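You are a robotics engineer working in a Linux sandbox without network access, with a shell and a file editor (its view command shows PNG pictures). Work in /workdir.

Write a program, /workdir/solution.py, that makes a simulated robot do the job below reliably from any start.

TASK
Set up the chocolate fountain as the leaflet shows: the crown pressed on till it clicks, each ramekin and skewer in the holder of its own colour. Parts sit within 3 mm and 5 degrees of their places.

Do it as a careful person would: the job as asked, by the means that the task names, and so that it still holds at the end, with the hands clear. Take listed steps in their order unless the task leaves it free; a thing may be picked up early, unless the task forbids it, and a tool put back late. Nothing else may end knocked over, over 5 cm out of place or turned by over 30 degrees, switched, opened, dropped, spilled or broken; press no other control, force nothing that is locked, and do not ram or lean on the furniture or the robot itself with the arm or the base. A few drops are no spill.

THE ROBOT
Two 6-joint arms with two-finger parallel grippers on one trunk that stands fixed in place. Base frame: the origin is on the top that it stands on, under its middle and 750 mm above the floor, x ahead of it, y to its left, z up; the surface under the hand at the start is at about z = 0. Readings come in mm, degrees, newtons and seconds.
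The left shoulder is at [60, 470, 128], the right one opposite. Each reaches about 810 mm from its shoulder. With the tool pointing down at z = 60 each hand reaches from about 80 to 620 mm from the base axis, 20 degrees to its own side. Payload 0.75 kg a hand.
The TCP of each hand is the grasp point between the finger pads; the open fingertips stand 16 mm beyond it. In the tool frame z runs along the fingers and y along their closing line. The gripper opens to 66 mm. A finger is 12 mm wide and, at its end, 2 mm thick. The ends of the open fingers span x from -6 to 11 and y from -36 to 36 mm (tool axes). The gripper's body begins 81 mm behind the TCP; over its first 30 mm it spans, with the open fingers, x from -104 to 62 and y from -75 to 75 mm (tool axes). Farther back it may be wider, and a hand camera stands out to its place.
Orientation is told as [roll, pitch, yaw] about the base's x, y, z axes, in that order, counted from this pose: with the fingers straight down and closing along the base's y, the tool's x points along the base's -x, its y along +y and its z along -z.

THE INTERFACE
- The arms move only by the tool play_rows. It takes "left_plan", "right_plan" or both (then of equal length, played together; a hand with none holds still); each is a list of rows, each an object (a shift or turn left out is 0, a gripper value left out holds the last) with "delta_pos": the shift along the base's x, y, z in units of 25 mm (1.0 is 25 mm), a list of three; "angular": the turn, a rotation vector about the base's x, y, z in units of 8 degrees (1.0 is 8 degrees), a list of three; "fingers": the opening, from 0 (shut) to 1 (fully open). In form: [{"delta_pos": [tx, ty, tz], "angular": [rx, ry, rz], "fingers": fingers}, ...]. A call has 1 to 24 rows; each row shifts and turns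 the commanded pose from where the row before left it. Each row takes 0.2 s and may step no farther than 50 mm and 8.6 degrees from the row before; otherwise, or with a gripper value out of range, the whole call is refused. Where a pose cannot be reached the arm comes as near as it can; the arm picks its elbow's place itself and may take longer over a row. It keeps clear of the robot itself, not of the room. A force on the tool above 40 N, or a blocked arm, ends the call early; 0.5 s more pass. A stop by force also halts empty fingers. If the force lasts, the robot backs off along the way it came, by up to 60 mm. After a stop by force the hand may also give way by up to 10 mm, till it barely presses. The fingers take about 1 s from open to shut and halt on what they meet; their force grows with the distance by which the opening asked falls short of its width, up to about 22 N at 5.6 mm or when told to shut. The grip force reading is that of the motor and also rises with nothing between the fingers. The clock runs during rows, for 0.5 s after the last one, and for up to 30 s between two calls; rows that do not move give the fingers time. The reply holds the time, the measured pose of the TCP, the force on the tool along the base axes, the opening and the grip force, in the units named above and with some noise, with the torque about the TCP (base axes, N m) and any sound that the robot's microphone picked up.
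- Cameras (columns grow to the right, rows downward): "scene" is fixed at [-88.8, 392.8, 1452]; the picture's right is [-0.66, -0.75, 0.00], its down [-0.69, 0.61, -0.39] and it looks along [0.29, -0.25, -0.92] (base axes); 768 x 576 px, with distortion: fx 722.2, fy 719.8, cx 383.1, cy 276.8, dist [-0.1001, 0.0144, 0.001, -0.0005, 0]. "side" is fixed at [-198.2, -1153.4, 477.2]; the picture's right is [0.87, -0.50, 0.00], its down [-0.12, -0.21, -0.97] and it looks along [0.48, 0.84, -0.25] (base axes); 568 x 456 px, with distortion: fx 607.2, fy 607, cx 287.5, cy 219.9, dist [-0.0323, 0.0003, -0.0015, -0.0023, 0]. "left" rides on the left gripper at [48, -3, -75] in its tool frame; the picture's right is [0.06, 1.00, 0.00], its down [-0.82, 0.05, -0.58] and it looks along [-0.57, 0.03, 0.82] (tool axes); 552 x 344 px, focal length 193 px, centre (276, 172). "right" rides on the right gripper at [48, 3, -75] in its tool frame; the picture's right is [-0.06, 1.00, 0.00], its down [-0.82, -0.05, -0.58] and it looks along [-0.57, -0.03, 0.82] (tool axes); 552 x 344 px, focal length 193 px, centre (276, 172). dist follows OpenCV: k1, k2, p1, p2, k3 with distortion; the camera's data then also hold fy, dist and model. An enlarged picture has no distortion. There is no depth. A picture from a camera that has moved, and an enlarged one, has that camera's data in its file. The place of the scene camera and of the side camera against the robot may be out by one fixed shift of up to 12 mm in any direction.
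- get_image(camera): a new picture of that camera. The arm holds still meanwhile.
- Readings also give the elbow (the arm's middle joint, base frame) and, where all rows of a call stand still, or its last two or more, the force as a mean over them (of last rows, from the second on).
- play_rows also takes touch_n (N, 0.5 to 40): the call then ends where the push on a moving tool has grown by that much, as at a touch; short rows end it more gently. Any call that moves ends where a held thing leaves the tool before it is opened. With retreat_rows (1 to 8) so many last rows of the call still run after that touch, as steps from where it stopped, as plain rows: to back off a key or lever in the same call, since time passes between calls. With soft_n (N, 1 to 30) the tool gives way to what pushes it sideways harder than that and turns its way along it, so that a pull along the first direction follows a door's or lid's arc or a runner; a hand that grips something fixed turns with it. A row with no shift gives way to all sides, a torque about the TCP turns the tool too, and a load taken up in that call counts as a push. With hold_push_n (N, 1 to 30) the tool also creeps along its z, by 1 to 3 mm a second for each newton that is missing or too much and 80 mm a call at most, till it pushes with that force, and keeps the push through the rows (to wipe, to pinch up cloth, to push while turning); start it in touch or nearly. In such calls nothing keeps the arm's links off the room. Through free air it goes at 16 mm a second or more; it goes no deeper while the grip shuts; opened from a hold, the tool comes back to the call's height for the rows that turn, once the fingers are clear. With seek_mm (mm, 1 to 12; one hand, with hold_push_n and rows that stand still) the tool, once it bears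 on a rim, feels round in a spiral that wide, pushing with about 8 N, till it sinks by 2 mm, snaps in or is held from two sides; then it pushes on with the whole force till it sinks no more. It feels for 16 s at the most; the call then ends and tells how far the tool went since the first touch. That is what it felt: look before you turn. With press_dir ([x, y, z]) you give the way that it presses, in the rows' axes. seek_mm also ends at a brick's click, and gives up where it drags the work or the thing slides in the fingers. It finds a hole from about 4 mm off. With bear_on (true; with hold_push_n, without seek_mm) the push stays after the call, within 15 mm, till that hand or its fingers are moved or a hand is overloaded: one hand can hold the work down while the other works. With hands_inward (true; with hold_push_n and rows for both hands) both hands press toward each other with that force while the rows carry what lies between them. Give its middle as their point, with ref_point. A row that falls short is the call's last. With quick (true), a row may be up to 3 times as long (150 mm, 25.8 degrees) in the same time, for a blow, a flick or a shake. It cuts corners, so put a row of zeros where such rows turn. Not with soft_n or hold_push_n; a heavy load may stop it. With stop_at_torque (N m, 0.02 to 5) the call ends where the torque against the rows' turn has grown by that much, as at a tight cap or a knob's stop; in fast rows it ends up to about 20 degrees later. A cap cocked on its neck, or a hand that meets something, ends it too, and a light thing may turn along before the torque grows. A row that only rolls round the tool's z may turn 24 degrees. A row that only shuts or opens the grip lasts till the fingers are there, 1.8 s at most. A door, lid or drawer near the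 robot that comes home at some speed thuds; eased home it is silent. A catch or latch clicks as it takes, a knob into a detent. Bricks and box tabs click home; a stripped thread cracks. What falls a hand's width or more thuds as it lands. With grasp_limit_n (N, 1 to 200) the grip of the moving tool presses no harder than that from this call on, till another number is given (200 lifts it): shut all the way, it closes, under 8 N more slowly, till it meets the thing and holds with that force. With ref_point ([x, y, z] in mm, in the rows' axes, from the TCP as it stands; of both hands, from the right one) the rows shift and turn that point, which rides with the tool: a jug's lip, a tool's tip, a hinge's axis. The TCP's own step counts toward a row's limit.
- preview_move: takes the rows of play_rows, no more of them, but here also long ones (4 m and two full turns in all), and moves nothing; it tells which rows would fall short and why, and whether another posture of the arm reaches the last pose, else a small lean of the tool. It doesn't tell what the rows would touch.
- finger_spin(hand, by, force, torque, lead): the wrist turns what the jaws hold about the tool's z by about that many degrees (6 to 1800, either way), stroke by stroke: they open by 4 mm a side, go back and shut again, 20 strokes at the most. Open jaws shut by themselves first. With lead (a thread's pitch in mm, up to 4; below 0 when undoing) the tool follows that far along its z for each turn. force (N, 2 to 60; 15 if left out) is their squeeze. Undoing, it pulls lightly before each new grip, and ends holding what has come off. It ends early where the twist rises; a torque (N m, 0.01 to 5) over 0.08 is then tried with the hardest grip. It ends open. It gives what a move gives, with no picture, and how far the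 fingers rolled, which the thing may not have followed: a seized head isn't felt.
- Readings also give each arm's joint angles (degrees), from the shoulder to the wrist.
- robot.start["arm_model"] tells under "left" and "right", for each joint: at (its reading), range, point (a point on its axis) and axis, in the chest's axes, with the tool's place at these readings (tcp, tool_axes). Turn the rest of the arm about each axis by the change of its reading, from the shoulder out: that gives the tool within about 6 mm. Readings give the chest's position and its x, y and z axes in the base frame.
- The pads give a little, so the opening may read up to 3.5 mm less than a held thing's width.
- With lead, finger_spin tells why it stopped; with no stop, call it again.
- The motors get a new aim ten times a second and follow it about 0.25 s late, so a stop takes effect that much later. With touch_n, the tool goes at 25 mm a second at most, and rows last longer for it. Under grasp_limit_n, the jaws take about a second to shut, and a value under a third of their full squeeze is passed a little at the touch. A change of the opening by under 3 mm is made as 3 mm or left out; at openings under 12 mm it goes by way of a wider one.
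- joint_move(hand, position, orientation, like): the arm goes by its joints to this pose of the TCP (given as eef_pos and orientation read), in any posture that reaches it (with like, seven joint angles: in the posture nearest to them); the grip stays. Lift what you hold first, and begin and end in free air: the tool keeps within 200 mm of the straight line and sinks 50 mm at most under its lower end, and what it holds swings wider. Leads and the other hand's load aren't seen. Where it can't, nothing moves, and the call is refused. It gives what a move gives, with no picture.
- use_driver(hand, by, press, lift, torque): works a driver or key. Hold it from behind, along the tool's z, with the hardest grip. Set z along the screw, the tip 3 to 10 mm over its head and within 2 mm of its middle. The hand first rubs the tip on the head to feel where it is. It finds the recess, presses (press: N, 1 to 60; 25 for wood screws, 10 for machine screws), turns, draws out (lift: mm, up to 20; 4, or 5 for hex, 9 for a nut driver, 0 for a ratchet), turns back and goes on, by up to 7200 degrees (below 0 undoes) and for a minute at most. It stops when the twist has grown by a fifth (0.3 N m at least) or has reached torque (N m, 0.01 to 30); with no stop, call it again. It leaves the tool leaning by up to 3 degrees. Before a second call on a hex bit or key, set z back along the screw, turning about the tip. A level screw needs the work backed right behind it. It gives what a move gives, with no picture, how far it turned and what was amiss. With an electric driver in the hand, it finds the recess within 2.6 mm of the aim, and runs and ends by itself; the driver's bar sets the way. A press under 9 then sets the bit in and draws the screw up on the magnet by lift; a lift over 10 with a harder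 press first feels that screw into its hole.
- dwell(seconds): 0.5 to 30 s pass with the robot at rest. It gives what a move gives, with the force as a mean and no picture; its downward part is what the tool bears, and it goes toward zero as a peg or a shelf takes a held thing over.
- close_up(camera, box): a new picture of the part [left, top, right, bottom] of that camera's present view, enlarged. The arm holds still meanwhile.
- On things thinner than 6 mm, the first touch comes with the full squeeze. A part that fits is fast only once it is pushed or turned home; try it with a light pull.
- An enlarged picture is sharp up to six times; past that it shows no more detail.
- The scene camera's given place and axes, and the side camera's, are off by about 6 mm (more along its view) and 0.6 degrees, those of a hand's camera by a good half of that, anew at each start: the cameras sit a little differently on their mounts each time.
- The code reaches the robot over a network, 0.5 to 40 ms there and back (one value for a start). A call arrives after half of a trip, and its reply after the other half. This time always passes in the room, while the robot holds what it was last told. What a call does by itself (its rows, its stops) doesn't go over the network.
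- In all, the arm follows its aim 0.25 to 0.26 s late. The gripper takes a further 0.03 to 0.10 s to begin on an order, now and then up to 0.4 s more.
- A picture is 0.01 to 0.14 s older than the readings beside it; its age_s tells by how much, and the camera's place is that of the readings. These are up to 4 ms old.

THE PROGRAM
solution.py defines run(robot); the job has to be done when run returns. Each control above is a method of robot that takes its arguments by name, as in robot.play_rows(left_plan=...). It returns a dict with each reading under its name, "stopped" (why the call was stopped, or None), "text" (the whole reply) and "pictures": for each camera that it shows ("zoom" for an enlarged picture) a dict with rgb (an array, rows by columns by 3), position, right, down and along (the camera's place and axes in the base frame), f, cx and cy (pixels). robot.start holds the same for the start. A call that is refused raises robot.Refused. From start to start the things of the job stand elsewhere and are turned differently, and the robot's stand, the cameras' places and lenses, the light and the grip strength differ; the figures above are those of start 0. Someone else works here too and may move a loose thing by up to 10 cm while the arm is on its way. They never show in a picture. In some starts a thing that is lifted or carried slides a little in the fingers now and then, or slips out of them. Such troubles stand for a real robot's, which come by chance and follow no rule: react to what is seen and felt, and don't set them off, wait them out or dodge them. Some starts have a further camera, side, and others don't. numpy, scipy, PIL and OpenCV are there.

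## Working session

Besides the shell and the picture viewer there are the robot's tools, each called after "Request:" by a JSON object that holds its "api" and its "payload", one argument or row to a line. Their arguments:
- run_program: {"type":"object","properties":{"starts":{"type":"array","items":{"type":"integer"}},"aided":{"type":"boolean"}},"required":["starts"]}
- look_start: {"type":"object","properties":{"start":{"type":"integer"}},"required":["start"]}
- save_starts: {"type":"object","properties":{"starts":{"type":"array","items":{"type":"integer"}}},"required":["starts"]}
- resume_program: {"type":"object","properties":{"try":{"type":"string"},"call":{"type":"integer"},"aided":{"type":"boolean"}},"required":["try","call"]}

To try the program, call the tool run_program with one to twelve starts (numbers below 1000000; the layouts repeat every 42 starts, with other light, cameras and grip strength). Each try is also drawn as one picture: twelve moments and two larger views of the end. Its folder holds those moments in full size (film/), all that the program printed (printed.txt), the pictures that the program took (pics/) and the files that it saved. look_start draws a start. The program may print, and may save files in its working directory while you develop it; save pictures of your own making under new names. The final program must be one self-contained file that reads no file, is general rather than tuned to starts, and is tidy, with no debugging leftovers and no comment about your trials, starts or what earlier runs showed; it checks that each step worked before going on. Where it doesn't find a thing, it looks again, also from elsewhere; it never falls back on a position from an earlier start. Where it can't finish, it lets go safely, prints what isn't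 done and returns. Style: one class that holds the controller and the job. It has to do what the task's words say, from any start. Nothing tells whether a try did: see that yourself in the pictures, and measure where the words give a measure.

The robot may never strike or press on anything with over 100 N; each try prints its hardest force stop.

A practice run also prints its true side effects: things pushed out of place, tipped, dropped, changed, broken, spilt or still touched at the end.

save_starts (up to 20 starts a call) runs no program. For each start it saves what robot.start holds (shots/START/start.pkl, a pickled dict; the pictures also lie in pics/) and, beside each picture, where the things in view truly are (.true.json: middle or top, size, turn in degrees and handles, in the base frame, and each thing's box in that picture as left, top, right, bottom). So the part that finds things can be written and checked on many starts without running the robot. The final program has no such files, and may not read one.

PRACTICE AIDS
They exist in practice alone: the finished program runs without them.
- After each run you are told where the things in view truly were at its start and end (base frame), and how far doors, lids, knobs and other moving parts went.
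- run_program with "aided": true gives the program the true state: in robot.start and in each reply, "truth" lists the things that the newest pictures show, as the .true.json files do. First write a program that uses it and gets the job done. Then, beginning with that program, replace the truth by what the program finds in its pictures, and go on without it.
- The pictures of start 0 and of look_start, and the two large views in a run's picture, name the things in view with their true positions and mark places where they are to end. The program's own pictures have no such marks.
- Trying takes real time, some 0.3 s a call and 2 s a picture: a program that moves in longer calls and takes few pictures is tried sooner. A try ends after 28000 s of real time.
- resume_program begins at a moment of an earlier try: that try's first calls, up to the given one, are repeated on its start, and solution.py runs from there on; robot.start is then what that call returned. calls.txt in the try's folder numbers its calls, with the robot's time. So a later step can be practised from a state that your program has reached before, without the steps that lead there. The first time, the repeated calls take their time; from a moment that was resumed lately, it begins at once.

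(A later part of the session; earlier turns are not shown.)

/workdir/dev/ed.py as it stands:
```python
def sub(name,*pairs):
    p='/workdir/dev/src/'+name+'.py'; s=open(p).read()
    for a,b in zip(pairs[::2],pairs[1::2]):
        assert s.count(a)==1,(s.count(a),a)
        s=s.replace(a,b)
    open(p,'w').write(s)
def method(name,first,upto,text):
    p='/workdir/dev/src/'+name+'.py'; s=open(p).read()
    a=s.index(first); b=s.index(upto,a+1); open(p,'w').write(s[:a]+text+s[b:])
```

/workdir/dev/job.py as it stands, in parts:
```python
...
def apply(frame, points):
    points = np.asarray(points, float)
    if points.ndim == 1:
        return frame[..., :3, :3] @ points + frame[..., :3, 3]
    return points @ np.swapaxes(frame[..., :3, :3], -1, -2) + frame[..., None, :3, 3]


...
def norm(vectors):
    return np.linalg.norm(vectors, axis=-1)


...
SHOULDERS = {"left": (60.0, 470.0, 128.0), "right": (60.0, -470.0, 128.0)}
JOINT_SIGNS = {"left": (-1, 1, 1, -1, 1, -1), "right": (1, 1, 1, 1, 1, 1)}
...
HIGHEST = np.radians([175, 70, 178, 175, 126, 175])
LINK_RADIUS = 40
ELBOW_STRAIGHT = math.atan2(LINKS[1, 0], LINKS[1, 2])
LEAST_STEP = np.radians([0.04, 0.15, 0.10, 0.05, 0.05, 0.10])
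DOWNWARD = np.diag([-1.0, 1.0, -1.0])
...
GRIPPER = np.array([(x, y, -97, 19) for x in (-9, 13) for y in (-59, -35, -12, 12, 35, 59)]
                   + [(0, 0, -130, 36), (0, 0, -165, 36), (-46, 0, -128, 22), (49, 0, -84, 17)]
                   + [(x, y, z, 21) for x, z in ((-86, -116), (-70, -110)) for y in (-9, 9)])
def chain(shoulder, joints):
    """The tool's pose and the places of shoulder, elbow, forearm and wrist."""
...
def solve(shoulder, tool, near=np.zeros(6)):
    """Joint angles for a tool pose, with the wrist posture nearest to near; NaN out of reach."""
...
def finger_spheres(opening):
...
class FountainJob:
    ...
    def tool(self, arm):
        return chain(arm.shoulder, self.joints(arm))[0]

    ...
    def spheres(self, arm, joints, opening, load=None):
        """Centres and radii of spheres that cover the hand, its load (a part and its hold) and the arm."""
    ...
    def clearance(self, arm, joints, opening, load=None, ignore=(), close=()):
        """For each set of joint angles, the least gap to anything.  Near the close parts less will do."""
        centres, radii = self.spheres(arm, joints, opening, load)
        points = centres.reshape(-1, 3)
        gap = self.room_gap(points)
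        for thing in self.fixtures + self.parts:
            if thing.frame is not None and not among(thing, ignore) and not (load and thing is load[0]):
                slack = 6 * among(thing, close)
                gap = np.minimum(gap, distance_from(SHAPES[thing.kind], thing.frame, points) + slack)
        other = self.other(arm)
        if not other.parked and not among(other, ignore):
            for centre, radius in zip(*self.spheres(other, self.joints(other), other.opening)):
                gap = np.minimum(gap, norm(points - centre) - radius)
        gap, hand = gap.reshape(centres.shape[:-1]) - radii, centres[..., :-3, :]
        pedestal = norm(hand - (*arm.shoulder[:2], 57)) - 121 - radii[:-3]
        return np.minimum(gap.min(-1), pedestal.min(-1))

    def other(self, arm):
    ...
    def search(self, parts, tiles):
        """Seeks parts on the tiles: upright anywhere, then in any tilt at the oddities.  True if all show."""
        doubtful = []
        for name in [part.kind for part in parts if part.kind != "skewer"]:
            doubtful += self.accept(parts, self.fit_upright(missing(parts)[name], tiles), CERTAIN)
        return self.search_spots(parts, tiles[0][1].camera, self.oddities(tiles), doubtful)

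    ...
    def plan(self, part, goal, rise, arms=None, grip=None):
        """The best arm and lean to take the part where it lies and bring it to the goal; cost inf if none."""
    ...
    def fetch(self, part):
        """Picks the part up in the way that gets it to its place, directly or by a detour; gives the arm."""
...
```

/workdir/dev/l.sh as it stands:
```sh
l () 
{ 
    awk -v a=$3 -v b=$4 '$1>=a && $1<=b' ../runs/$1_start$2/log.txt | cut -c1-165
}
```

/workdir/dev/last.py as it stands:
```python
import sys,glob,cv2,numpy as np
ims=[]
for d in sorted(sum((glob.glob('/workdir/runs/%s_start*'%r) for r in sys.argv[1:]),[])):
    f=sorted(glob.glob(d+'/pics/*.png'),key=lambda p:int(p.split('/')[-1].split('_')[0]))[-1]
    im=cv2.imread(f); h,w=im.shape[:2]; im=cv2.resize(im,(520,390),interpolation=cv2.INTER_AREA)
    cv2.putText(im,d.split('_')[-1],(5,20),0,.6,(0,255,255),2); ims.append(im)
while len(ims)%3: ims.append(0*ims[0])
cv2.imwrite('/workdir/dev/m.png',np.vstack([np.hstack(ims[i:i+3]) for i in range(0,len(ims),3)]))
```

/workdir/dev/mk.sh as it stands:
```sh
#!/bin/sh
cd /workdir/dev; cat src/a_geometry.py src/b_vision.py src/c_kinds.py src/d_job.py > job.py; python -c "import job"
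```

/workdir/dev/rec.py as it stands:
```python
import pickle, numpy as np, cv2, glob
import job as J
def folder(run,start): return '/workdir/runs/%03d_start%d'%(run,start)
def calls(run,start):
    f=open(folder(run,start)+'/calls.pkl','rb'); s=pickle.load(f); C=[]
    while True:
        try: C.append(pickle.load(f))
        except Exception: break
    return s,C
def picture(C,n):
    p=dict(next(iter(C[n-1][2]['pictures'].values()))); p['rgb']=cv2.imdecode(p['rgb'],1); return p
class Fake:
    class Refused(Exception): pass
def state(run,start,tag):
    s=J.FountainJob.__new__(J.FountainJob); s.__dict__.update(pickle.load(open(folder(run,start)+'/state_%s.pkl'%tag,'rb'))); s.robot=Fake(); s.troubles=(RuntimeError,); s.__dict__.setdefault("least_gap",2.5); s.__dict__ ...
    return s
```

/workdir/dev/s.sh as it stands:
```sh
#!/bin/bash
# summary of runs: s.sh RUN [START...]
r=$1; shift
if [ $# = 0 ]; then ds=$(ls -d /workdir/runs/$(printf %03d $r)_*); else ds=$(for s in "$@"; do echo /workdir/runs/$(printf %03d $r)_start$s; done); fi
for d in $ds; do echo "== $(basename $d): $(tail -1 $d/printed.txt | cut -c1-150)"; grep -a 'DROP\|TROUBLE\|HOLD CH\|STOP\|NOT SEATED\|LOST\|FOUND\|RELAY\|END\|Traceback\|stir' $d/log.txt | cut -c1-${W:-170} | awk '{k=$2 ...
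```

View /workdir/dev/m.png

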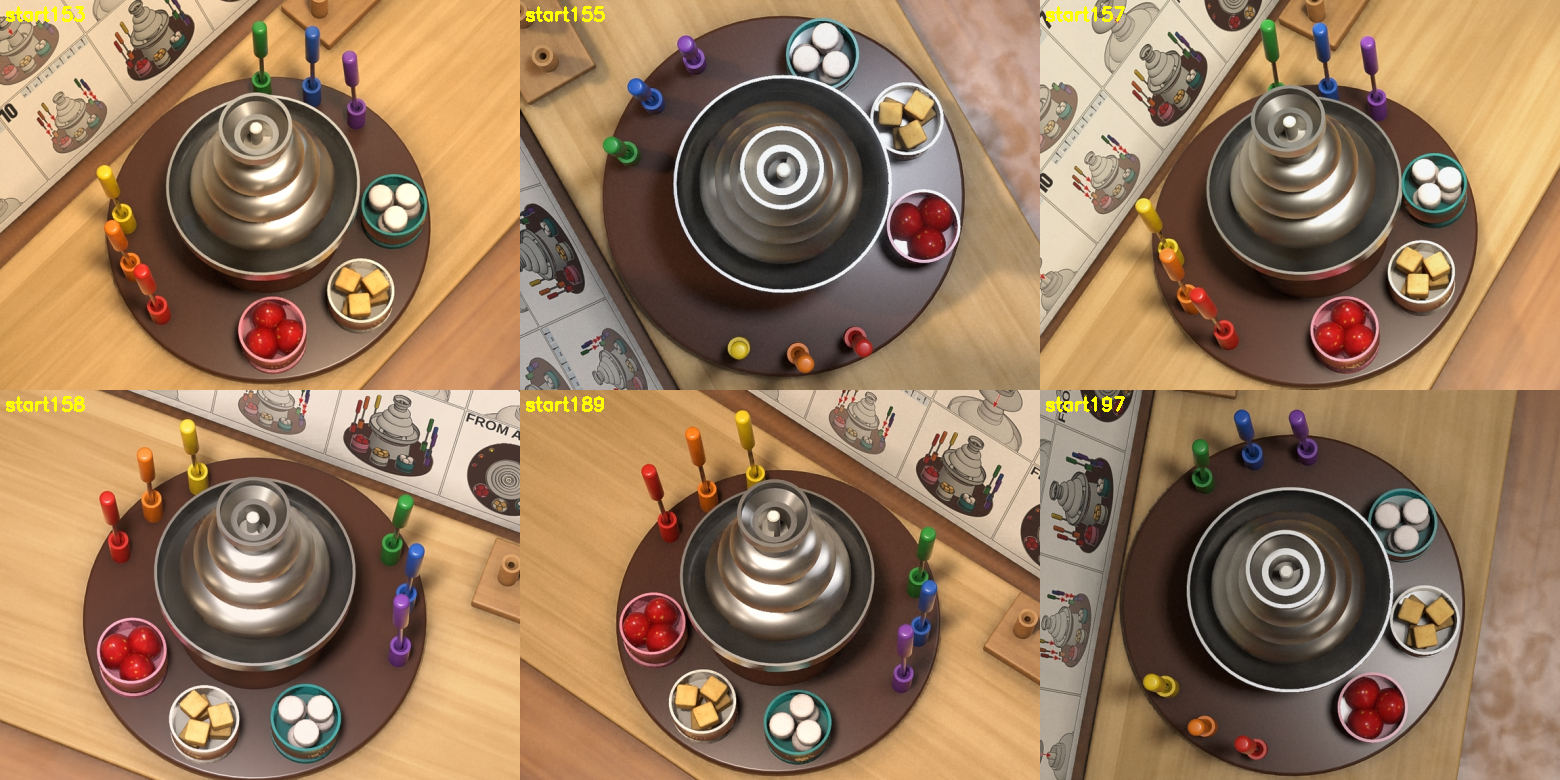

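```bash
cd /workdir/dev; cat > /tmp/t7.py <<'E'
import sys; sys.path.insert(0,'/workdir/dev')
import glob,pickle,numpy as np, job as J, rec, re
from job import *
np.set_printoptions(precision=1,suppress=True,linewidth=200)
for d in sorted(glob.glob('/workdir/runs/0[234]*_start*')):
    run,start=int(d[14:17]),int(d.split('start')[1])
    try: L=open(d+'/log.txt').read()
    except Exception: continue
    if "meet the robot" not in L: continue
    try: s,C=rec.calls(run,start)
    except Exception: continue
    for n,(name,kw,r) in enumerate(C):
        for k in r:
            if 'out of reach' in k and 'body' in r[k]:
                side=k.split()[0]; q=np.radians(r[side+'_joint angles'])[[0,1,3,4,5,6]]*JOINT_SIGNS[side]
                tool,(sh,el,fo,wr)=chain(SHOULDERS[side],q)
                hand=np.concatenate([finger_spheres(66),GRIPPER]); c=apply(tool,hand[:,:3]); g=norm(c-(*SHOULDERS[side][:2],57))-121-hand[:,3]
                print(d[14:],n+1,side,np.degrees(q),'tcp',tool[:3,3]-SHOULDERS[side],'wrist',wr-SHOULDERS[side],'ped %.0f at %d'%(g.min(),g.argmin()),r[k][-30:])
E
python /tmp/t7.py; ls; grep -l preview *.py
```

```text
020_start15 75 right [114.9   5.1 146.9 -37.4  71.6 -50.4] tcp [ 52.4 160.5 -97.7] wrist [-95.5 205.7  28.6] ped -7 at 45 ort by 7.0 mm and 0.0 degrees)
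020_start17 67 left [143.9  -7.7 132.4  23.3  86.1  83.7] tcp [-185.8   37.9  -23.7] wrist [-214.5  156.4  134.5] ped 43 at 0 ort by 8.0 mm and 1.0 degrees)
020_start17 73 left [133.9  10.3 127.3  26.6  95.3 117.7] tcp [-182.6   61.3  -43.3] wrist [-218.1  226.6   63. ] ped 65 at 0 rt by 27.0 mm and 7.0 degrees)
020_start17 201 left [140.8 -12.6 133.2  29.2  86.9 -74.4] tcp [-194.5   33.    -2.3] wrist [-194.4  158.6  153.1] ped 65 at 5 rt by 27.0 mm and 6.0 degrees)
020_start17 209 left [130.9   6.7 128.9  27.8  93.  -34.4] tcp [-182.1   68.1  -39.3] wrist [-199.1  229.8   76.7] ped 51 at 2 rt by 27.0 mm and 5.0 degrees)
020_start17 218 left [-165.7  -17.5  138.1    7.7   74.9  106.3] tcp [-160.6  -67.6  -39.7] wrist [-217.8  -55.5  151.3] ped 22 at 0 ort by 5.0 mm and 2.0 degrees)
020_start17 227 left [141.8  -0.5 129.9  24.4  89.6  95.8] tcp [-188.1   43.   -31.4] wrist [-226.9  178.6  110.1] ped 52 at 0 rt by 10.0 mm and 2.0 degrees)
020_start17 235 left [137.9  -3.1 130.9  26.4  88.6 -59.2] tcp [-189.    51.1  -25.4] wrist [-208.   187.9  118.9] ped 64 at 5 rt by 18.0 mm and 4.0 degrees)
020_start17 244 left [-163.2  -17.   137.6    7.5   75.5  -66.5] tcp [-158.2  -74.1  -38.9] wrist [-217.8  -65.7  151.6] ped 21 at 5 ort by 7.0 mm and 2.0 degrees)
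020_start17 252 left [134.2   9.8 127.9  26.4  94.  117.9] tcp [-182.2   60.3  -46.2] wrist [-217.3  223.4   63.6] ped 63 at 0 rt by 27.0 mm and 8.0 degrees)
020_start17 259 left [147.8 -10.5 132.7  20.8  84.5  80.9] tcp [-185.6   33.5  -21.5] wrist [-218.1  137.3  146. ] ped 40 at 0 ort by 6.0 mm and 1.0 degrees)
023_start34 79 right [ -0.7 -16.9 148.6  21.1  60.   77.5] tcp [161.7  60.3 -82.2] wrist [193.7  -2.4 104.8] ped 1 at 42 ort by 4.0 mm and 0.0 degrees)
023_start34 93 right [ -15.3   -1.3  147.7   35.8   67.8 -123.4] tcp [159.3  68.6 -94.5] wrist [211.  -57.7  51.4] ped -3 at 47 ort by 3.0 mm and 0.0 degrees)
023_start34 167 right [ -3.5  -9.2 145.3  19.4  66.2  77. ] tcp [153.9  51.4 -88.1] wrist [218.4 -13.4  89.5] ped 0 at 36 ort by 4.0 mm and 0.0 degrees)
023_start34 394 right [ -3.6  -8.7 145.   19.4  66.7  77.3] tcp [153.8  51.4 -88. ] wrist [220.3 -13.9  88.7] ped 0 at 36 ort by 6.0 mm and 0.0 degrees)
040_start147 150 right [ 72.  -12.3 150.1 -27.1  58.9 -95.8] tcp [121.2 120.8 -95.2] wrist [ 60.5 186.2  83.6] ped 3 at 45 ort by 3.0 mm and 0.0 degrees)
040_start147 165 right [ 72.4 -12.7 150.2 -27.3  59.2 -95.1] tcp [120.8 120.6 -93.8] wrist [ 58.9 185.7  84.6] ped 2 at 45 ort by 4.0 mm and 0.0 degrees)
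041_start155 224 right [ 15.5  10.5 142.5  29.4  74.9 -23.5] tcp [  93.6  124.2 -105.8] wrist [240.3  66.7  16.8] ped 8 at 38 ort by 4.0 mm and 1.0 degrees)
041_start155 225 right [ 15.5  10.5 142.6  29.4  74.9 -23.5] tcp [  92.9  124.  -105.8] wrist [239.9  66.5  16.6] ped 8 at 38 ort by 4.0 mm and 1.0 degrees)
041_start155 226 right [ 15.5  10.5 142.6  29.4  74.8 -23.6] tcp [  93.1  124.  -106.1] wrist [239.9  66.5  16.6] ped 8 at 44 ort by 4.0 mm and 1.0 degrees)
041_start155 227 right [ 15.5  10.5 142.6  29.4  74.8 -23.6] tcp [  93.1  124.  -106.1] wrist [239.9  66.5  16.6] ped 8 at 44 ort by 4.0 mm and 1.0 degrees)
041_start155 228 right [ 15.5  10.5 142.6  29.4  74.8 -23.6] tcp [  93.1  124.  -106.1] wrist [239.9  66.5  16.6] ped 8 at 44 ort by 4.0 mm and 1.0 degrees)
041_start155 245 right [ 20.4   9.3 141.4  26.1  74.2 -10.4] tcp [  92.5  124.6 -107.1] wrist [238.1  88.6  24.8] ped 7 at 38 ort by 3.0 mm and 1.0 degrees)
042_start153 138 right [  66.4  -13.8  149.5  -20.9   57.2 -102.8] tcp [118.6 121.8 -96.2] wrist [ 78.4 179.4  90.8] ped 3 at 45 ort by 4.0 mm and 0.0 degrees)
042_start189 130 right [ 73.1 -12.6 150.  -27.3  59.4 -94.5] tcp [119.7 122.6 -93.3] wrist [ 56.9 187.3  84.9] ped 3 at 45 ort by 4.0 mm and 0.0 degrees)
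042_start189 147 right [ 72.6 -12.4 150.3 -27.4  58.6 -94.6] tcp [120.4 121.9 -95.5] wrist [ 58.3 186.   83.2] ped 2 at 45 ort by 4.0 mm and 0.0 degrees)
__pycache__
a.png
b.png
bundle.py
calib.pkl
common.py
dbg.py
drops_off.txt
e1.py
e19.py
e2.py
e20.py
e21.py
e22.py
e23.py
e24.py
e3.py
e4.py
ed.py
gates.py
gates2.py
gates3.py
harness.py
job.py
l.sh
last.py
lib.py
m.png
m.py
m0.png
m1.png
m2.png
missdata.py
mk.sh
models0.py
mont.py
mouths.py
o1.txt
o2.txt
plot.py
probe.npz
probe.py
rec.py
replay.py
s.sh
sag.npy
skewers.pkl
slips.py
solution_025.py
src
src_v1
src_v2
src_v3
src_v4
src_v5
src_v6
t1.py
t10.py
t11.py
t12.py
t13.py
t14.py
t15.py
t16.py
t17.py
t18.py
t19.py
t2.py
t20.py
t21.py
t22.py
t23.py
t24.py
t25.py
t26.py
t27.py
t28.py
t29.py
t3.py
t30.py
t31.py
t32.py
t33.py
t34.py
t35.py
t36.py
t37.py
t38.py
t39.py
t4.py
t40.py
t41.py
t42.py
t43.py
t44.py
t45.py
t46.py
t47.py
t5.py
t6.py
t7.py
t8.py
t9.py
tipdata.py
tipdet.py
tipeval.py
tips.py
tm.sh
vis.py
wrapper.py
probe.py
```

```bash
cd /workdir/dev; cat > /tmp/e3.py <<'E'
import sys; sys.path.insert(0,'/workdir/dev')
from ed import *
sub('d_job','''        gap, hand = gap.reshape(centres.shape[:-1]) - radii, centres[..., :-3, :]
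        pedestal = norm(hand - (*arm.shoulder[:2], 57)) - 121 - radii[:-3]
        return np.minimum(gap.min(-1), pedestal.min(-1))
''','''        # The robot keeps the arm off its own pedestal, and goes by its joints' readings in that.
        as_read = self.spheres(arm, joints - arm.offsets, opening, load)[0][..., :-3, :] - arm.shoulder
        pedestal = norm(as_read - PEDESTAL.centre) - PEDESTAL.radius - radii[:-3]
        return np.minimum((gap.reshape(centres.shape[:-1]) - radii).min(-1), pedestal.min(-1))
''')
sub('a_geometry','''LINK_RADIUS = 40
''','''LINK_RADIUS = 40
PEDESTAL = Record(centre=np.array([0, 0, -71]), radius=121.5)
''')
E
python /tmp/e3.py; ./mk.sh; awk 'length>120' job.py
cat > /tmp/t8.py <<'E'
import sys; sys.path.insert(0,'/workdir/dev')
import rec,numpy as np, job as J, time, glob
np.set_printoptions(precision=1,suppress=True,linewidth=200)
for run,start,tag in ((42,153,None),(42,189,None),(42,155,None),(42,197,None),(41,155,'0125')):
    for f in sorted(glob.glob(rec.folder(run,start)+'/state_????.pkl'))[:3]:
        S=rec.state(run,start,f[-8:-4])
        part=[p for p in S.parts if not p.placed][0]
        if part.frame is None or part.frame[2,2]>.5 or part.frame[1,3]>-300: continue
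        for a in S.arms.values(): a.parked=True; a.shoulder=a.home
        S.close_in=lambda arm,part,plan: (print(run,start,f[-8:-4],S.least_gap,plan.arm.side,plan.lean,round(plan.cost,1),np.degrees(J.solve(arm.shoulder,plan.tool)),getattr(plan,'spot',np.eye(4))[:3,3],'%.0fs'%(time.time()-t),np.degrees(arm.offsets)),1/0)
        t=time.time()
        try: S.fetch(part)
        except ZeroDivisionError: pass
        except RuntimeError as e: print(run,start,e)
E
python /tmp/t8.py
cat > /tmp/t9.py <<'E'
import glob,re,collections
c=collections.Counter(); n=0
for f in sorted(glob.glob('/workdir/runs/0[234]*_start*/log.txt')):
    L=open(f).read().splitlines()
    if any(' DROP ' in l for l in L): continue
    n+=1; kind=None
    for l in L:
        m=re.search(r'INSTALL (\D+?) (\[|None)',l)
        if m: kind=m[1]
        if 'TROUBLE' in l and ('left the tool' in l or 'slid' in l or 'lost' in l or 'no longer' in l or 'has left' in l): c[kind,l.split('<')[1][:45], 'slid' in l]+=1
print(n)
for k,v in sorted(c.items()): print(v,k)
E
python /tmp/t9.py
```

```text
42 153 0127 2.5 right 85 7.4 [  61.5  -10.8  147.5  -19.4   58.  -113.8] [163.2 -43.   27. ] 35s [-0.1  0.4 -0.5 -2.   1.2 -5. ]
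42 189 0122 2.5 right 75 6.7 [ 68.2 -10.7 149.  -26.5  56.7 -98.4] [163.2 -73.   27. ] 34s [ 1.2  0.3 -0.3 -2.7 -0.5  2.9]
42 155 0125 2.5 right 105 14.5 [  57.8   -6.5  143.5    2.    66.8 -119.8] [ 208.2 -208.    39. ] 38s [-0.6 -0.7  0.6  2.4  1.6  0.9]
42 197 0122 2.5 right 100 13.0 [  62.    -7.8  144.3   -1.1   65.4 -114.7] [ 138.6 -119.7   27. ] 40s [-0.7 -0.6  0.5  2.4  1.6  0.7]
41 155 0125 2.5 right 90 9.9 [  72.7   -2.6  141.8   -9.9   70.  -100.4] [ 208.2 -208.    39. ] 37s [-0.6 -0.7  0.7  2.4  1.6  0.9]
122
3 ('basin', ' install fetch lift glide', False)
1 ('basin', ' install place approach travel', False)
1 ('crown', ' install fetch lift', True)
2 ('large tier', ' install fetch lift glide', False)
3 ('large tier', ' install place approach travel', False)
1 ('medium tier', ' install fetch lift glide', False)
3 ('medium tier', ' install place approach travel', False)
1 ('ramekin', ' install fetch lift', True)
5 ('ramekin', ' install fetch lift glide', False)
9 ('ramekin', ' install place approach travel', False)
1 ('small tier', ' install fetch lift', True)
1 ('small tier', ' install place approach travel', False)
```

Request:
{"api": "run_program", "payload": {
  "starts": [239,231,195,159,160,161]
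}}

```text
start 239: the program ran to its end; ended at 956 s after 662 calls; force stops 0; side effects: none; picture: runs/043_start239/film.png
truly, at the start (base frame, mm): fountain base middle [347.0, 71.0, 54.0], turned -90.0 degrees; fountain basin middle [406.0, 308.0, 32.0], turned -90.0 degrees; auger middle [447.0, 443.0, 95.0], turned -90.0 degrees; fountain tower middle [360.0, -129.0, 77.0], turned -90.0 degrees; large tier middle [307.0, 426.0, 27.0], turned -90.0 degrees; medium tier middle [255.0, 283.0, 25.0], turned -90.0 degrees; small tier middle [360.0, -217.0, 24.0], turned -90.0 degrees; strawberry ramekin middle [149.0, -245.0, 27.0], turned -94.0 degrees; sponge ramekin middle [150.0, -345.0, 27.0], turned -91.0 degrees; marshmallow ramekin middle [239.0, -132.0, 34.0], turned 180.0 degrees; dipping skewer middle [455.0, -143.0, 88.0], turned -90.0 degrees; dipping skewer middle [452.0, -302.0, 88.0], turned -90.0 degrees; dipping skewer middle [452.0, -224.0, 88.0], turned -90.0 degrees; dipping skewer middle [455.0, -108.0, 88.0], turned -90.0 degrees; dipping skewer middle [456.0, -261.0, 88.0], turned -90.0 degrees; dipping skewer middle [455.0, -186.0, 88.0], turned -90.0 degrees
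truly, at the end (base frame, mm): fountain base middle [347.0, 71.0, 54.0], turned -90.0 degrees; fountain basin middle [348.0, 70.0, 98.0], turned -110.0 degrees; auger middle [347.0, 71.0, 153.0], turned -145.0 degrees; fountain tower middle [348.0, 69.0, 147.0], turned -82.0 degrees; large tier middle [348.0, 69.0, 136.0], turned -132.0 degrees; medium tier middle [348.0, 69.0, 165.0], turned -91.0 degrees; small tier middle [348.0, 70.0, 191.0], turned -41.0 degrees; strawberry ramekin middle [271.0, 144.0, 46.0], turned 76.0 degrees; sponge ramekin middle [242.0, 71.0, 46.0], turned -85.0 degrees; marshmallow ramekin middle [271.0, -1.0, 46.0], turned -171.0 degrees; dipping skewer middle [354.0, 193.0, 88.0], turned 30.0 degrees; dipping skewer middle [396.0, 183.0, 88.0], turned 28.0 degrees; dipping skewer middle [431.0, 156.0, 88.0], turned 41.0 degrees; dipping skewer middle [433.0, -15.0, 88.0], turned -121.0 degrees; dipping skewer middle [400.0, -40.0, 88.0], turned -69.0 degrees; dipping skewer middle [358.0, -47.0, 88.0], turned -71.0 degrees
The fountain is set up.

start 231: the program ran to its end; ended at 918 s after 653 calls; force stops 0; side effects: none; picture: runs/043_start231/film.png
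truly, at the start (base frame, mm): fountain base middle [382.0, 35.0, 54.0], turned -89.0 degrees; fountain basin middle [437.0, 274.0, 32.0], turned -89.0 degrees; auger middle [475.0, 409.0, 95.0], turned -89.0 degrees; fountain tower middle [390.0, -170.0, 77.0], turned -45.0 degrees; large tier middle [261.0, 445.0, 24.0], turned 100.0 degrees; medium tier middle [295.0, 262.0, 25.0], turned -172.0 degrees; small tier middle [401.0, -252.0, 24.0], turned -89.0 degrees; strawberry ramekin middle [252.0, -190.0, 34.0], turned -30.0 degrees; sponge ramekin middle [195.0, -344.0, 27.0], turned -89.0 degrees; marshmallow ramekin middle [318.0, -375.0, 34.0], turned 57.0 degrees; dipping skewer middle [494.0, -177.0, 88.0], turned -89.0 degrees; dipping skewer middle [495.0, -336.0, 88.0], turned -89.0 degrees; dipping skewer middle [493.0, -258.0, 88.0], turned -89.0 degrees; dipping skewer middle [494.0, -142.0, 88.0], turned -89.0 degrees; dipping skewer middle [498.0, -295.0, 88.0], turned -89.0 degrees; dipping skewer middle [495.0, -220.0, 88.0], turned -89.0 degrees
truly, at the end (base frame, mm): fountain base middle [382.0, 35.0, 54.0], turned -89.0 degrees; fountain basin middle [383.0, 34.0, 98.0], turned -116.0 degrees; auger middle [382.0, 35.0, 153.0], turned -133.0 degrees; fountain tower middle [383.0, 33.0, 147.0], turned -27.0 degrees; large tier middle [383.0, 33.0, 136.0], turned -37.0 degrees; medium tier middle [383.0, 33.0, 165.0], turned -178.0 degrees; small tier middle [383.0, 34.0, 191.0], turned -27.0 degrees; strawberry ramekin middle [306.0, 106.0, 46.0], turned 8.0 degrees; sponge ramekin middle [278.0, 32.0, 46.0], turned -87.0 degrees; marshmallow ramekin middle [309.0, -39.0, 46.0], turned 99.0 degrees; dipping skewer middle [389.0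, 158.0, 88.0], turned 12.0 degrees; dipping skewer middle [430.0, 148.0, 88.0], turned 19.0 degrees; dipping skewer middle [470.0, 121.0, 88.0], turned 43.0 degrees; dipping skewer middle [470.0, -49.0, 88.0], turned -118.0 degrees; dipping skewer middle [438.0, -71.0, 88.0], turned -78.0 degrees; dipping skewer middle [391.0, -86.0, 88.0], turned -69.0 degrees
The fountain is set up.

start 195: the program ran to its end; ended at 993 s after 660 calls; force stops 0; side effects: none; picture: runs/043_start195/film.png
truly, at the start (base frame, mm): fountain base middle [385.0, 20.0, 54.0], turned -89.0 degrees; fountain basin middle [439.0, 258.0, 32.0], turned -89.0 degrees; auger middle [478.0, 394.0, 95.0], turned -89.0 degrees; fountain tower middle [417.0, -178.0, 77.0], turned 104.0 degrees; large tier middle [276.0, 380.0, 27.0], turned 83.0 degrees; medium tier middle [273.0, 240.0, 25.0], turned -104.0 degrees; small tier middle [520.0, -438.0, 12.0], turned 23.0 degrees; strawberry ramekin middle [310.0, -177.0, 34.0], turned -89.0 degrees; sponge ramekin middle [194.0, -351.0, 27.0], turned 97.0 degrees; marshmallow ramekin middle [324.0, -276.0, 34.0], turned -45.0 degrees; dipping skewer middle [497.0, -192.0, 88.0], turned -89.0 degrees; dipping skewer middle [497.0, -351.0, 88.0], turned -89.0 degrees; dipping skewer middle [496.0, -273.0, 88.0], turned -89.0 degrees; dipping skewer middle [496.0, -157.0, 88.0], turned -89.0 degrees; dipping skewer middle [500.0, -311.0, 88.0], turned -89.0 degrees; dipping skewer middle [498.0, -235.0, 88.0], turned -89.0 degrees
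truly, at the end (base frame, mm): fountain base middle [385.0, 20.0, 54.0], turned -89.0 degrees; fountain basin middle [386.0, 20.0, 98.0], turned -61.0 degrees; auger middle [385.0, 20.0, 153.0], turned -126.0 degrees; fountain tower middle [386.0, 19.0, 147.0], turned 158.0 degrees; large tier middle [386.0, 18.0, 136.0], turned 42.0 degrees; medium tier middle [386.0, 18.0, 165.0], turned -83.0 degrees; small tier middle [386.0, 19.0, 191.0], turned 38.0 degrees; strawberry ramekin middle [309.0, 92.0, 46.0], turned -139.0 degrees; sponge ramekin middle [280.0, 17.0, 46.0], turned -35.0 degrees; marshmallow ramekin middle [311.0, -55.0, 46.0], turned -24.0 degrees; dipping skewer middle [394.0, 141.0, 88.0], turned 11.0 degrees; dipping skewer middle [436.0, 129.0, 88.0], turned 28.0 degrees; dipping skewer middle [473.0, 103.0, 88.0], turned 43.0 degrees; dipping skewer middle [472.0, -63.0, 88.0], turned -119.0 degrees; dipping skewer middle [435.0, -89.0, 88.0], turned -58.0 degrees; dipping skewer middle [395.0, -99.0, 88.0], turned -69.0 degrees
The fountain is set up.

start 159: the program ran to its end; ended at 895 s after 632 calls; force stops 0; side effects: none; picture: runs/043_start159/film.png
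truly, at the start (base frame, mm): fountain base middle [347.0, 71.0, 54.0], turned -90.0 degrees; fountain basin middle [406.0, 308.0, 32.0], turned -90.0 degrees; auger middle [447.0, 443.0, 95.0], turned -90.0 degrees; fountain tower middle [380.0, -118.0, 77.0], turned 85.0 degrees; large tier middle [261.0, 485.0, 27.0], turned -57.0 degrees; medium tier middle [244.0, 331.0, 25.0], turned -6.0 degrees; small tier middle [338.0, -241.0, 24.0], turned -31.0 degrees; strawberry ramekin middle [239.0, -124.0, 34.0], turned -23.0 degrees; sponge ramekin middle [175.0, -320.0, 28.0], turned -160.0 degrees; marshmallow ramekin middle [207.0, -208.0, 34.0], turned 15.0 degrees; dipping skewer middle [455.0, -144.0, 88.0], turned -90.0 degrees; dipping skewer middle [452.0, -302.0, 88.0], turned -90.0 degrees; dipping skewer middle [452.0, -224.0, 88.0], turned -90.0 degrees; dipping skewer middle [455.0, -108.0, 88.0], turned -90.0 degrees; dipping skewer middle [456.0, -262.0, 88.0], turned -90.0 degrees; dipping skewer middle [455.0, -186.0, 88.0], turned -90.0 degrees
truly, at the end (base frame, mm): fountain base middle [347.0, 71.0, 54.0], turned -90.0 degrees; fountain basin middle [346.0, 71.0, 98.0], turned -110.0 degrees; auger middle [347.0, 71.0, 153.0], turned -135.0 degrees; fountain tower middle [345.0, 72.0, 147.0], turned 94.0 degrees; large tier middle [345.0, 71.0, 136.0], turned -107.0 degrees; medium tier middle [345.0, 72.0, 165.0], turned -16.0 degrees; small tier middle [345.0, 72.0, 191.0], turned -112.0 degrees; strawberry ramekin middle [271.0, 144.0, 46.0], turned -14.0 degrees; sponge ramekin middle [242.0, 72.0, 46.0], turned 58.0 degrees; marshmallow ramekin middle [271.0, -1.0, 46.0], turned 24.0 degrees; dipping skewer middle [354.0, 192.0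, 88.0], turned 30.0 degrees; dipping skewer middle [396.0, 181.0, 88.0], turned 30.0 degrees; dipping skewer middle [432.0, 157.0, 88.0], turned 20.0 degrees; dipping skewer middle [434.0, -14.0, 88.0], turned -120.0 degrees; dipping skewer middle [396.0, -40.0, 88.0], turned -69.0 degrees; dipping skewer middle [355.0, -50.0, 88.0], turned -80.0 degrees
The fountain is set up.

start 160: the program ran to its end; ended at 936 s after 658 calls; force stops 0; side effects: none; picture: runs/043_start160/film.png
truly, at the start (base frame, mm): fountain base middle [297.0, 71.0, 54.0], turned -90.0 degrees; fountain basin middle [356.0, 308.0, 32.0], turned -90.0 degrees; auger middle [397.0, 443.0, 95.0], turned -90.0 degrees; fountain tower middle [310.0, -129.0, 77.0], turned -90.0 degrees; large tier middle [250.0, 485.0, 27.0], turned 160.0 degrees; medium tier middle [129.0, 318.0, 22.0], turned 162.0 degrees; small tier middle [289.0, -219.0, 24.0], turned 8.0 degrees; strawberry ramekin middle [168.0, -165.0, 34.0], turned 146.0 degrees; sponge ramekin middle [127.0, -274.0, 28.0], turned -99.0 degrees; marshmallow ramekin middle [223.0, -392.0, 27.0], turned -6.0 degrees; dipping skewer middle [405.0, -143.0, 88.0], turned -90.0 degrees; dipping skewer middle [402.0, -302.0, 88.0], turned -90.0 degrees; dipping skewer middle [402.0, -224.0, 88.0], turned -90.0 degrees; dipping skewer middle [405.0, -108.0, 88.0], turned -90.0 degrees; dipping skewer middle [406.0, -261.0, 88.0], turned -90.0 degrees; dipping skewer middle [405.0, -186.0, 88.0], turned -90.0 degrees
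truly, at the end (base frame, mm): fountain base middle [297.0, 71.0, 54.0], turned -90.0 degrees; fountain basin middle [297.0, 70.0, 98.0], turned -122.0 degrees; auger middle [297.0, 71.0, 153.0], turned -148.0 degrees; fountain tower middle [297.0, 70.0, 147.0], turned -86.0 degrees; large tier middle [297.0, 69.0, 136.0], turned 88.0 degrees; medium tier middle [297.0, 70.0, 165.0], turned 42.0 degrees; small tier middle [297.0, 69.0, 191.0], turned 18.0 degrees; strawberry ramekin middle [221.0, 143.0, 46.0], turned 177.0 degrees; sponge ramekin middle [191.0, 72.0, 46.0], turned -149.0 degrees; marshmallow ramekin middle [222.0, -2.0, 46.0], turned -132.0 degrees; dipping skewer middle [304.0, 192.0, 88.0], turned 32.0 degrees; dipping skewer middle [347.0, 182.0, 88.0], turned 8.0 degrees; dipping skewer middle [382.0, 155.0, 88.0], turned 44.0 degrees; dipping skewer middle [381.0, -15.0, 88.0], turned -110.0 degrees; dipping skewer middle [347.0, -39.0, 88.0], turned -60.0 degrees; dipping skewer middle [308.0, -49.0, 88.0], turned -74.0 degrees
The fountain is set up.

start 161: the program ran to its end; ended at 858 s after 620 calls; force stops 0; side effects: none; picture: runs/043_start161/film.png
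truly, at the start (base frame, mm): fountain base middle [397.0, 21.0, 54.0], turned -90.0 degrees; fountain basin middle [456.0, 258.0, 32.0], turned -90.0 degrees; auger middle [497.0, 393.0, 95.0], turned -90.0 degrees; fountain tower middle [433.0, -154.0, 77.0], turned 3.0 degrees; large tier middle [278.0, 386.0, 27.0], turned -92.0 degrees; medium tier middle [305.0, 233.0, 25.0], turned -90.0 degrees; small tier middle [544.0, -431.0, 18.0], turned -104.0 degrees; strawberry ramekin middle [255.0, -189.0, 34.0], turned 143.0 degrees; sponge ramekin middle [198.0, -339.0, 27.0], turned -82.0 degrees; marshmallow ramekin middle [331.0, -296.0, 34.0], turned -126.0 degrees; dipping skewer middle [505.0, -194.0, 88.0], turned -90.0 degrees; dipping skewer middle [502.0, -352.0, 88.0], turned -90.0 degrees; dipping skewer middle [502.0, -274.0, 88.0], turned -90.0 degrees; dipping skewer middle [505.0, -158.0, 88.0], turned -90.0 degrees; dipping skewer middle [506.0, -312.0, 88.0], turned -90.0 degrees; dipping skewer middle [505.0, -236.0, 88.0], turned -90.0 degrees
truly, at the end (base frame, mm): fountain base middle [397.0, 21.0, 54.0], turned -90.0 degrees; fountain basin middle [398.0, 21.0, 98.0], turned -110.0 degrees; auger middle [397.0, 21.0, 153.0], turned -128.0 degrees; fountain tower middle [398.0, 20.0, 147.0], turned 91.0 degrees; large tier middle [399.0, 20.0, 136.0], turned -110.0 degrees; medium tier middle [398.0, 20.0, 165.0], turned -82.0 degrees; small tier middle [398.0, 20.0, 191.0], turned -42.0 degrees; strawberry ramekin middle [322.0, 93.0, 46.0], turned 133.0 degrees; sponge ramekin middle [292.0, 21.0, 46.0], turned 64.0 degrees; marshmallow ramekin middle [322.0, -52.0, 46.0], turned -95.0 degrees; dipping skewer middle [407.0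, 138.0, 88.0], turned 23.0 degrees; dipping skewer middle [447.0, 132.0, 88.0], turned 42.0 degrees; dipping skewer middle [480.0, 106.0, 88.0], turned 41.0 degrees; dipping skewer middle [481.0, -61.0, 88.0], turned -120.0 degrees; dipping skewer middle [448.0, -85.0, 88.0], turned -70.0 degrees; dipping skewer middle [407.0, -98.0, 88.0], turned -69.0 degrees
The fountain is set up.
```

```bash
cd /workdir/dev; ./s.sh 43 | grep -v ' stir \|LOST' | cut -c1-190; python last.py 043
```

```text
== 043_start159: The fountain is set up.
 300 TROUBLE RuntimeError('the small tier is not where it was') < install fetch close_in aim_at
 309 FOUND small tier [ 277.6 -269.8   12.5] t0.4 None
 632 END 1123s cpu 113s mem 557MB
== 043_start160: The fountain is set up.
 293 TROUBLE RuntimeError('the medium tier is not where it was') < install fetch close_in aim_at
 303 FOUND medium tier [ 76.  311.8   0.4] t0.2 None
 658 END 1252s cpu 117s mem 620MB
== 043_start161: The fountain is set up.
 281 TROUBLE RuntimeError('the medium tier is not where it was') < install fetch close_in aim_at
 290 FOUND medium tier [366.9 259.7  12.1] t0.2 None
 620 END 1068s cpu 110s mem 596MB
== 043_start195: The fountain is set up.
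 131   RELAY ('right', 85, 7.4) [163.2 -43.   27. ] t90.0 39.1s
 182 TROUBLE RuntimeError('the basin is not where it was') < install fetch close_in aim_at
 193 FOUND basin [392.8 237.7  12.1] t0.1 None
 660 END 1296s cpu 189s mem 770MB
== 043_start231: The fountain is set up.
 136 STOP stopped in row 10 (right hand): the held thing left the tool; the commanded pose is now the measured one
 136 TROUBLE RuntimeError('the arm was stopped: stopped in row 10 (right hand): the held thing left the tool; the commanded pose is now the measured one') < install place
 150 FOUND ramekin [ 208.6 -216.9   28. ] t91.4 1
 653 END 1107s cpu 120s mem 630MB
== 043_start239: The fountain is set up.
 126   RELAY ('right', 105, 15.1) [ 138.6 -119.7   27. ] t90.0 40.4s
 160 TROUBLE Refused('it found no way there; nothing moved') < install place approach travel swing call call _answer
 160 Traceback (most recent call last):
 661 END 1181s cpu 153s mem 636MB
```

View /workdir/dev/m.png

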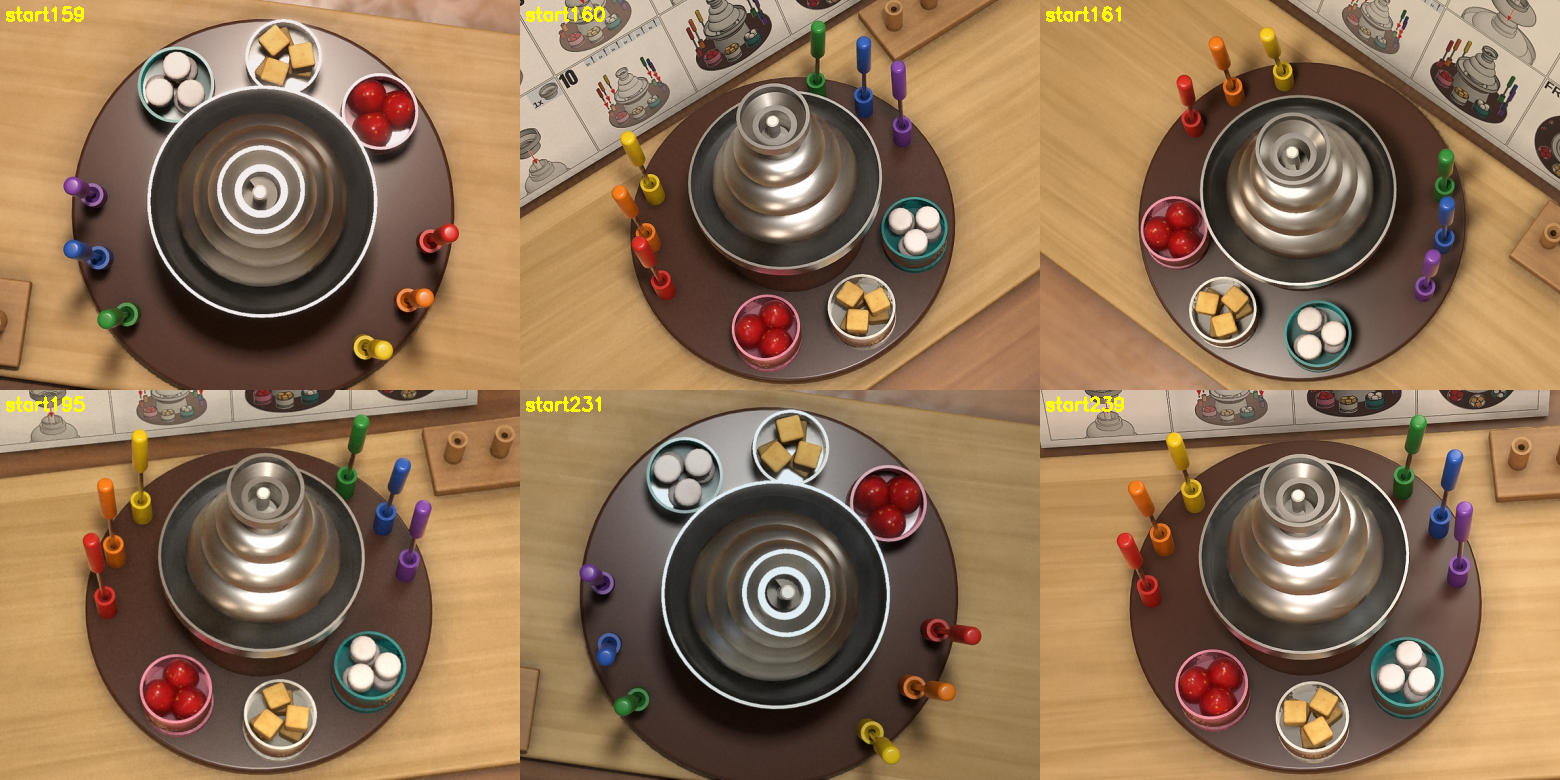

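```bash
cd /workdir/dev; . ./l.sh; l 043 239 126 200 | cut -c1-170 | grep -v "locate\|fit look_in" | head -50; grep -h "Refused(" ../runs/0[234]*/log.txt | cut -c1-150 | sort | uniq -c | head; grep -h " swing " ../runs/04*/log.txt | awk '{print}' | grep -v "\[-\?50\. -15\.  85\." | head -20
```

```text
 126   plan None 1.3s
 126   RELAY ('right', 105, 15.1) [ 138.6 -119.7   27. ] t90.0 40.4s
 128   travel right [  57.  -10.  137.    2.   78. -121.] err [ 1.1 -0.2  0.5]
 129    fit look_at right ramekin 0.82 n148 [ 163.2 -345.8   25.8] t91.0 moved [ 3.5 -2.3 -1.6] 0.8deg
 132   settle 1 [ 0.4  0.2 -0.1]
 133   grip 0 -> 51.8
 136   travel right [ 80.   3. 122.   0.  37. -35.] err [-1.2 -2.3 -1.8]
 139   push to 4 h 4.3 off [-0.3  0.7] F [0.1, 2.4, 5.2]
 140   push to -3 h -2.0 off [-0.1  0.8] F [0.2, 2.0, 8.5]
 144    fit look_at right ramekin 0.82 n70 [ 140.6 -117.1   24.8] t90.7 moved [ 2.1  1.8 -0.5] 1.0deg
 144 INSTALL ramekin [ 140.6 -117.1   24.8] t90.7 340s
 146   travel right [-50. -15.  85.   0. 100.   0.] err [ 1.  -1.2  0.6]
 148   plan ('left', 65, 8.1) 1.6s
 151   travel left [-82.  25.  90.  -3.  38. 164.] err [ 0.6  1.1 -1.2]
 152    fit look_at left ramekin 0.77 n113 [ 138.8 -113.8   26.2] t90.6 moved [-1.9  3.2  1.5] 0.3deg
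 156   settle 1 [-0.5 -0.2  0.1]
 157   grip 0 -> 51.8
 160 TROUBLE Refused('it found no way there; nothing moved') < install place approach travel swing call call _answer
 160 Traceback (most recent call last):
 161   grip 0 -> 51.8
 162   swing left [-72.   9. 117. -31. -14. 113.] [-72.   9. 117. -31. -14. 114.]
 163   travel left [-97.   1. 157. -47. -49.  17.] err [-1.6 -1.7  2.2]
 166   push to 4 h 5.4 off [-0.3 -1.5] F [0.2, -2.9, 5.7]
 167   push to -3 h 0.4 off [ 0.6 -1.2] F [0.3, 1.5, 9.7]
 171    fit look_at left ramekin 0.76 n85 [129.9 138.7   0.8] t0.5 moved [-0.5 -0.3  0.3] 1.2deg
 173   swing left [-44. -16. 131. -40.  12.  22.] [-44. -16. 131. -39.  12.  22.]
 174   travel left [ 50. -15.  85.   0. 100.   0.] err [-2.7  4.6 -1.7]
 178 INSTALL ramekin [129.9 138.7   0.8] t0.5 395s
 180   plan ('left', 15, 0.5) 0.4s
 181   travel left [-83.  -5. 126.  11.  48. -39.] err [ 2.1 -0.5  1.4]
 182    fit look_at left ramekin 0.92 n208 [130.  138.8   0.8] t0.4 moved [-0.2  0.4  0. ] 0.9deg
 186   settle 1 [ 0.3 -0.4 -0.3]
 187   grip 0 -> 51.8
 190   travel left [-68.  12. 105.   6.  50. -22.] err [-1.2  1.1 -1. ]
 193   push to 12 h 12.5 off [ 0.2 -0.3] F [-0.1, -1.4, 3.6]
 195   settle 1 [ 0.2 -0.4  1.8]
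 196   push to -2 h 0.4 off [0.4 0.7] F [0.6, -1.0, 6.6]
 197   push to -3 h 0.3 off [0.5 0.5] F [0.0, 1.9, 10.1]
      1  109 TROUBLE Refused('it found no way there; nothing moved') < install place approach travel swing call call _answer
      1  160 TROUBLE Refused('it found no way there; nothing moved') < install place approach travel swing call call _answer
 432   swing left [-50. -12. 127.   6. -13.  -5.] [-50. -12. 127.   7. -14.  -6.]
 456   swing left [-29. -12. 121.   4.   9.  -3.] [-29. -12. 121.   4.   8.  -3.]
 482   swing right [ 18. -12. 141.  15.  -9. -10.] [ 17. -12. 142.  17. -10. -12.]
 512   swing right [ 23. -12. 119.  -4.  13.   3.] [ 23. -12. 119.  -3.  12.   3.]
 577   swing right [ -3.   2. 128.   1. -13.  -1.] [ -3.   2. 127.   1. -13.  -1.]
 599   swing right [ 23. -12. 119.  -4.  11.   4.] [ 23. -12. 119.  -0.  12.  -0.]
 661   swing right [ 10.   7. 119.  -6. -10.   2.] [ 10.   6. 118.  -7. -10.   2.]
 682   swing right [ 23. -11. 119.  -4.  12.   3.] [ 23. -11. 119.  -5.  12.   4.]
 367   swing right [ 15. -22. 146.  24. -12.  -3.] [ 14. -22. 145.  23. -11.  -2.]
 393   swing right [ 31. -13. 121.   8.  10.  -6.] [ 31. -13. 121.   9.  11.  -7.]
 453   swing right [ -6.  -8. 134.  -2. -11. -23.] [ -6.  -8. 134.  -3. -11. -22.]
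 475   swing right [ 31. -14. 120.   9.  13.  -6.] [ 31. -14. 121.   8.  13.  -7.]
 534   swing right [ 26. -12. 140.  17.  -8. -13.] [ 26. -12. 140.  18.  -8. -15.]
 556   swing right [ 31. -14. 121.   8.  12.  -5.] [ 31. -14. 121.   8.  12.  -6.]
 496   swing right [ 14. -13. 146.  10. -13.  -7.] [ 13. -13. 147.   9. -13.  -6.]
 523   swing right [ 25. -12. 120.  -1.  11.   1.] [ 25. -12. 120.  -3.  11.   2.]
 582   swing right [-11.   1. 127.  -6. -11.   1.] [-11.   1. 127.  -8. -10.   2.]
 605   swing right [ 25. -13. 119.  -1.  14.   1.] [ 25. -13. 119.  -1.  14.   1.]
 663   swing right [ 10.   5. 121.   4. -12.  -4.] [ 10.   6. 121.   3. -11.  -2.]
 686   swing right [ 25. -12. 119.  -1.  13.   1.] [ 25. -12. 120.   1.  13.  -2.]
```

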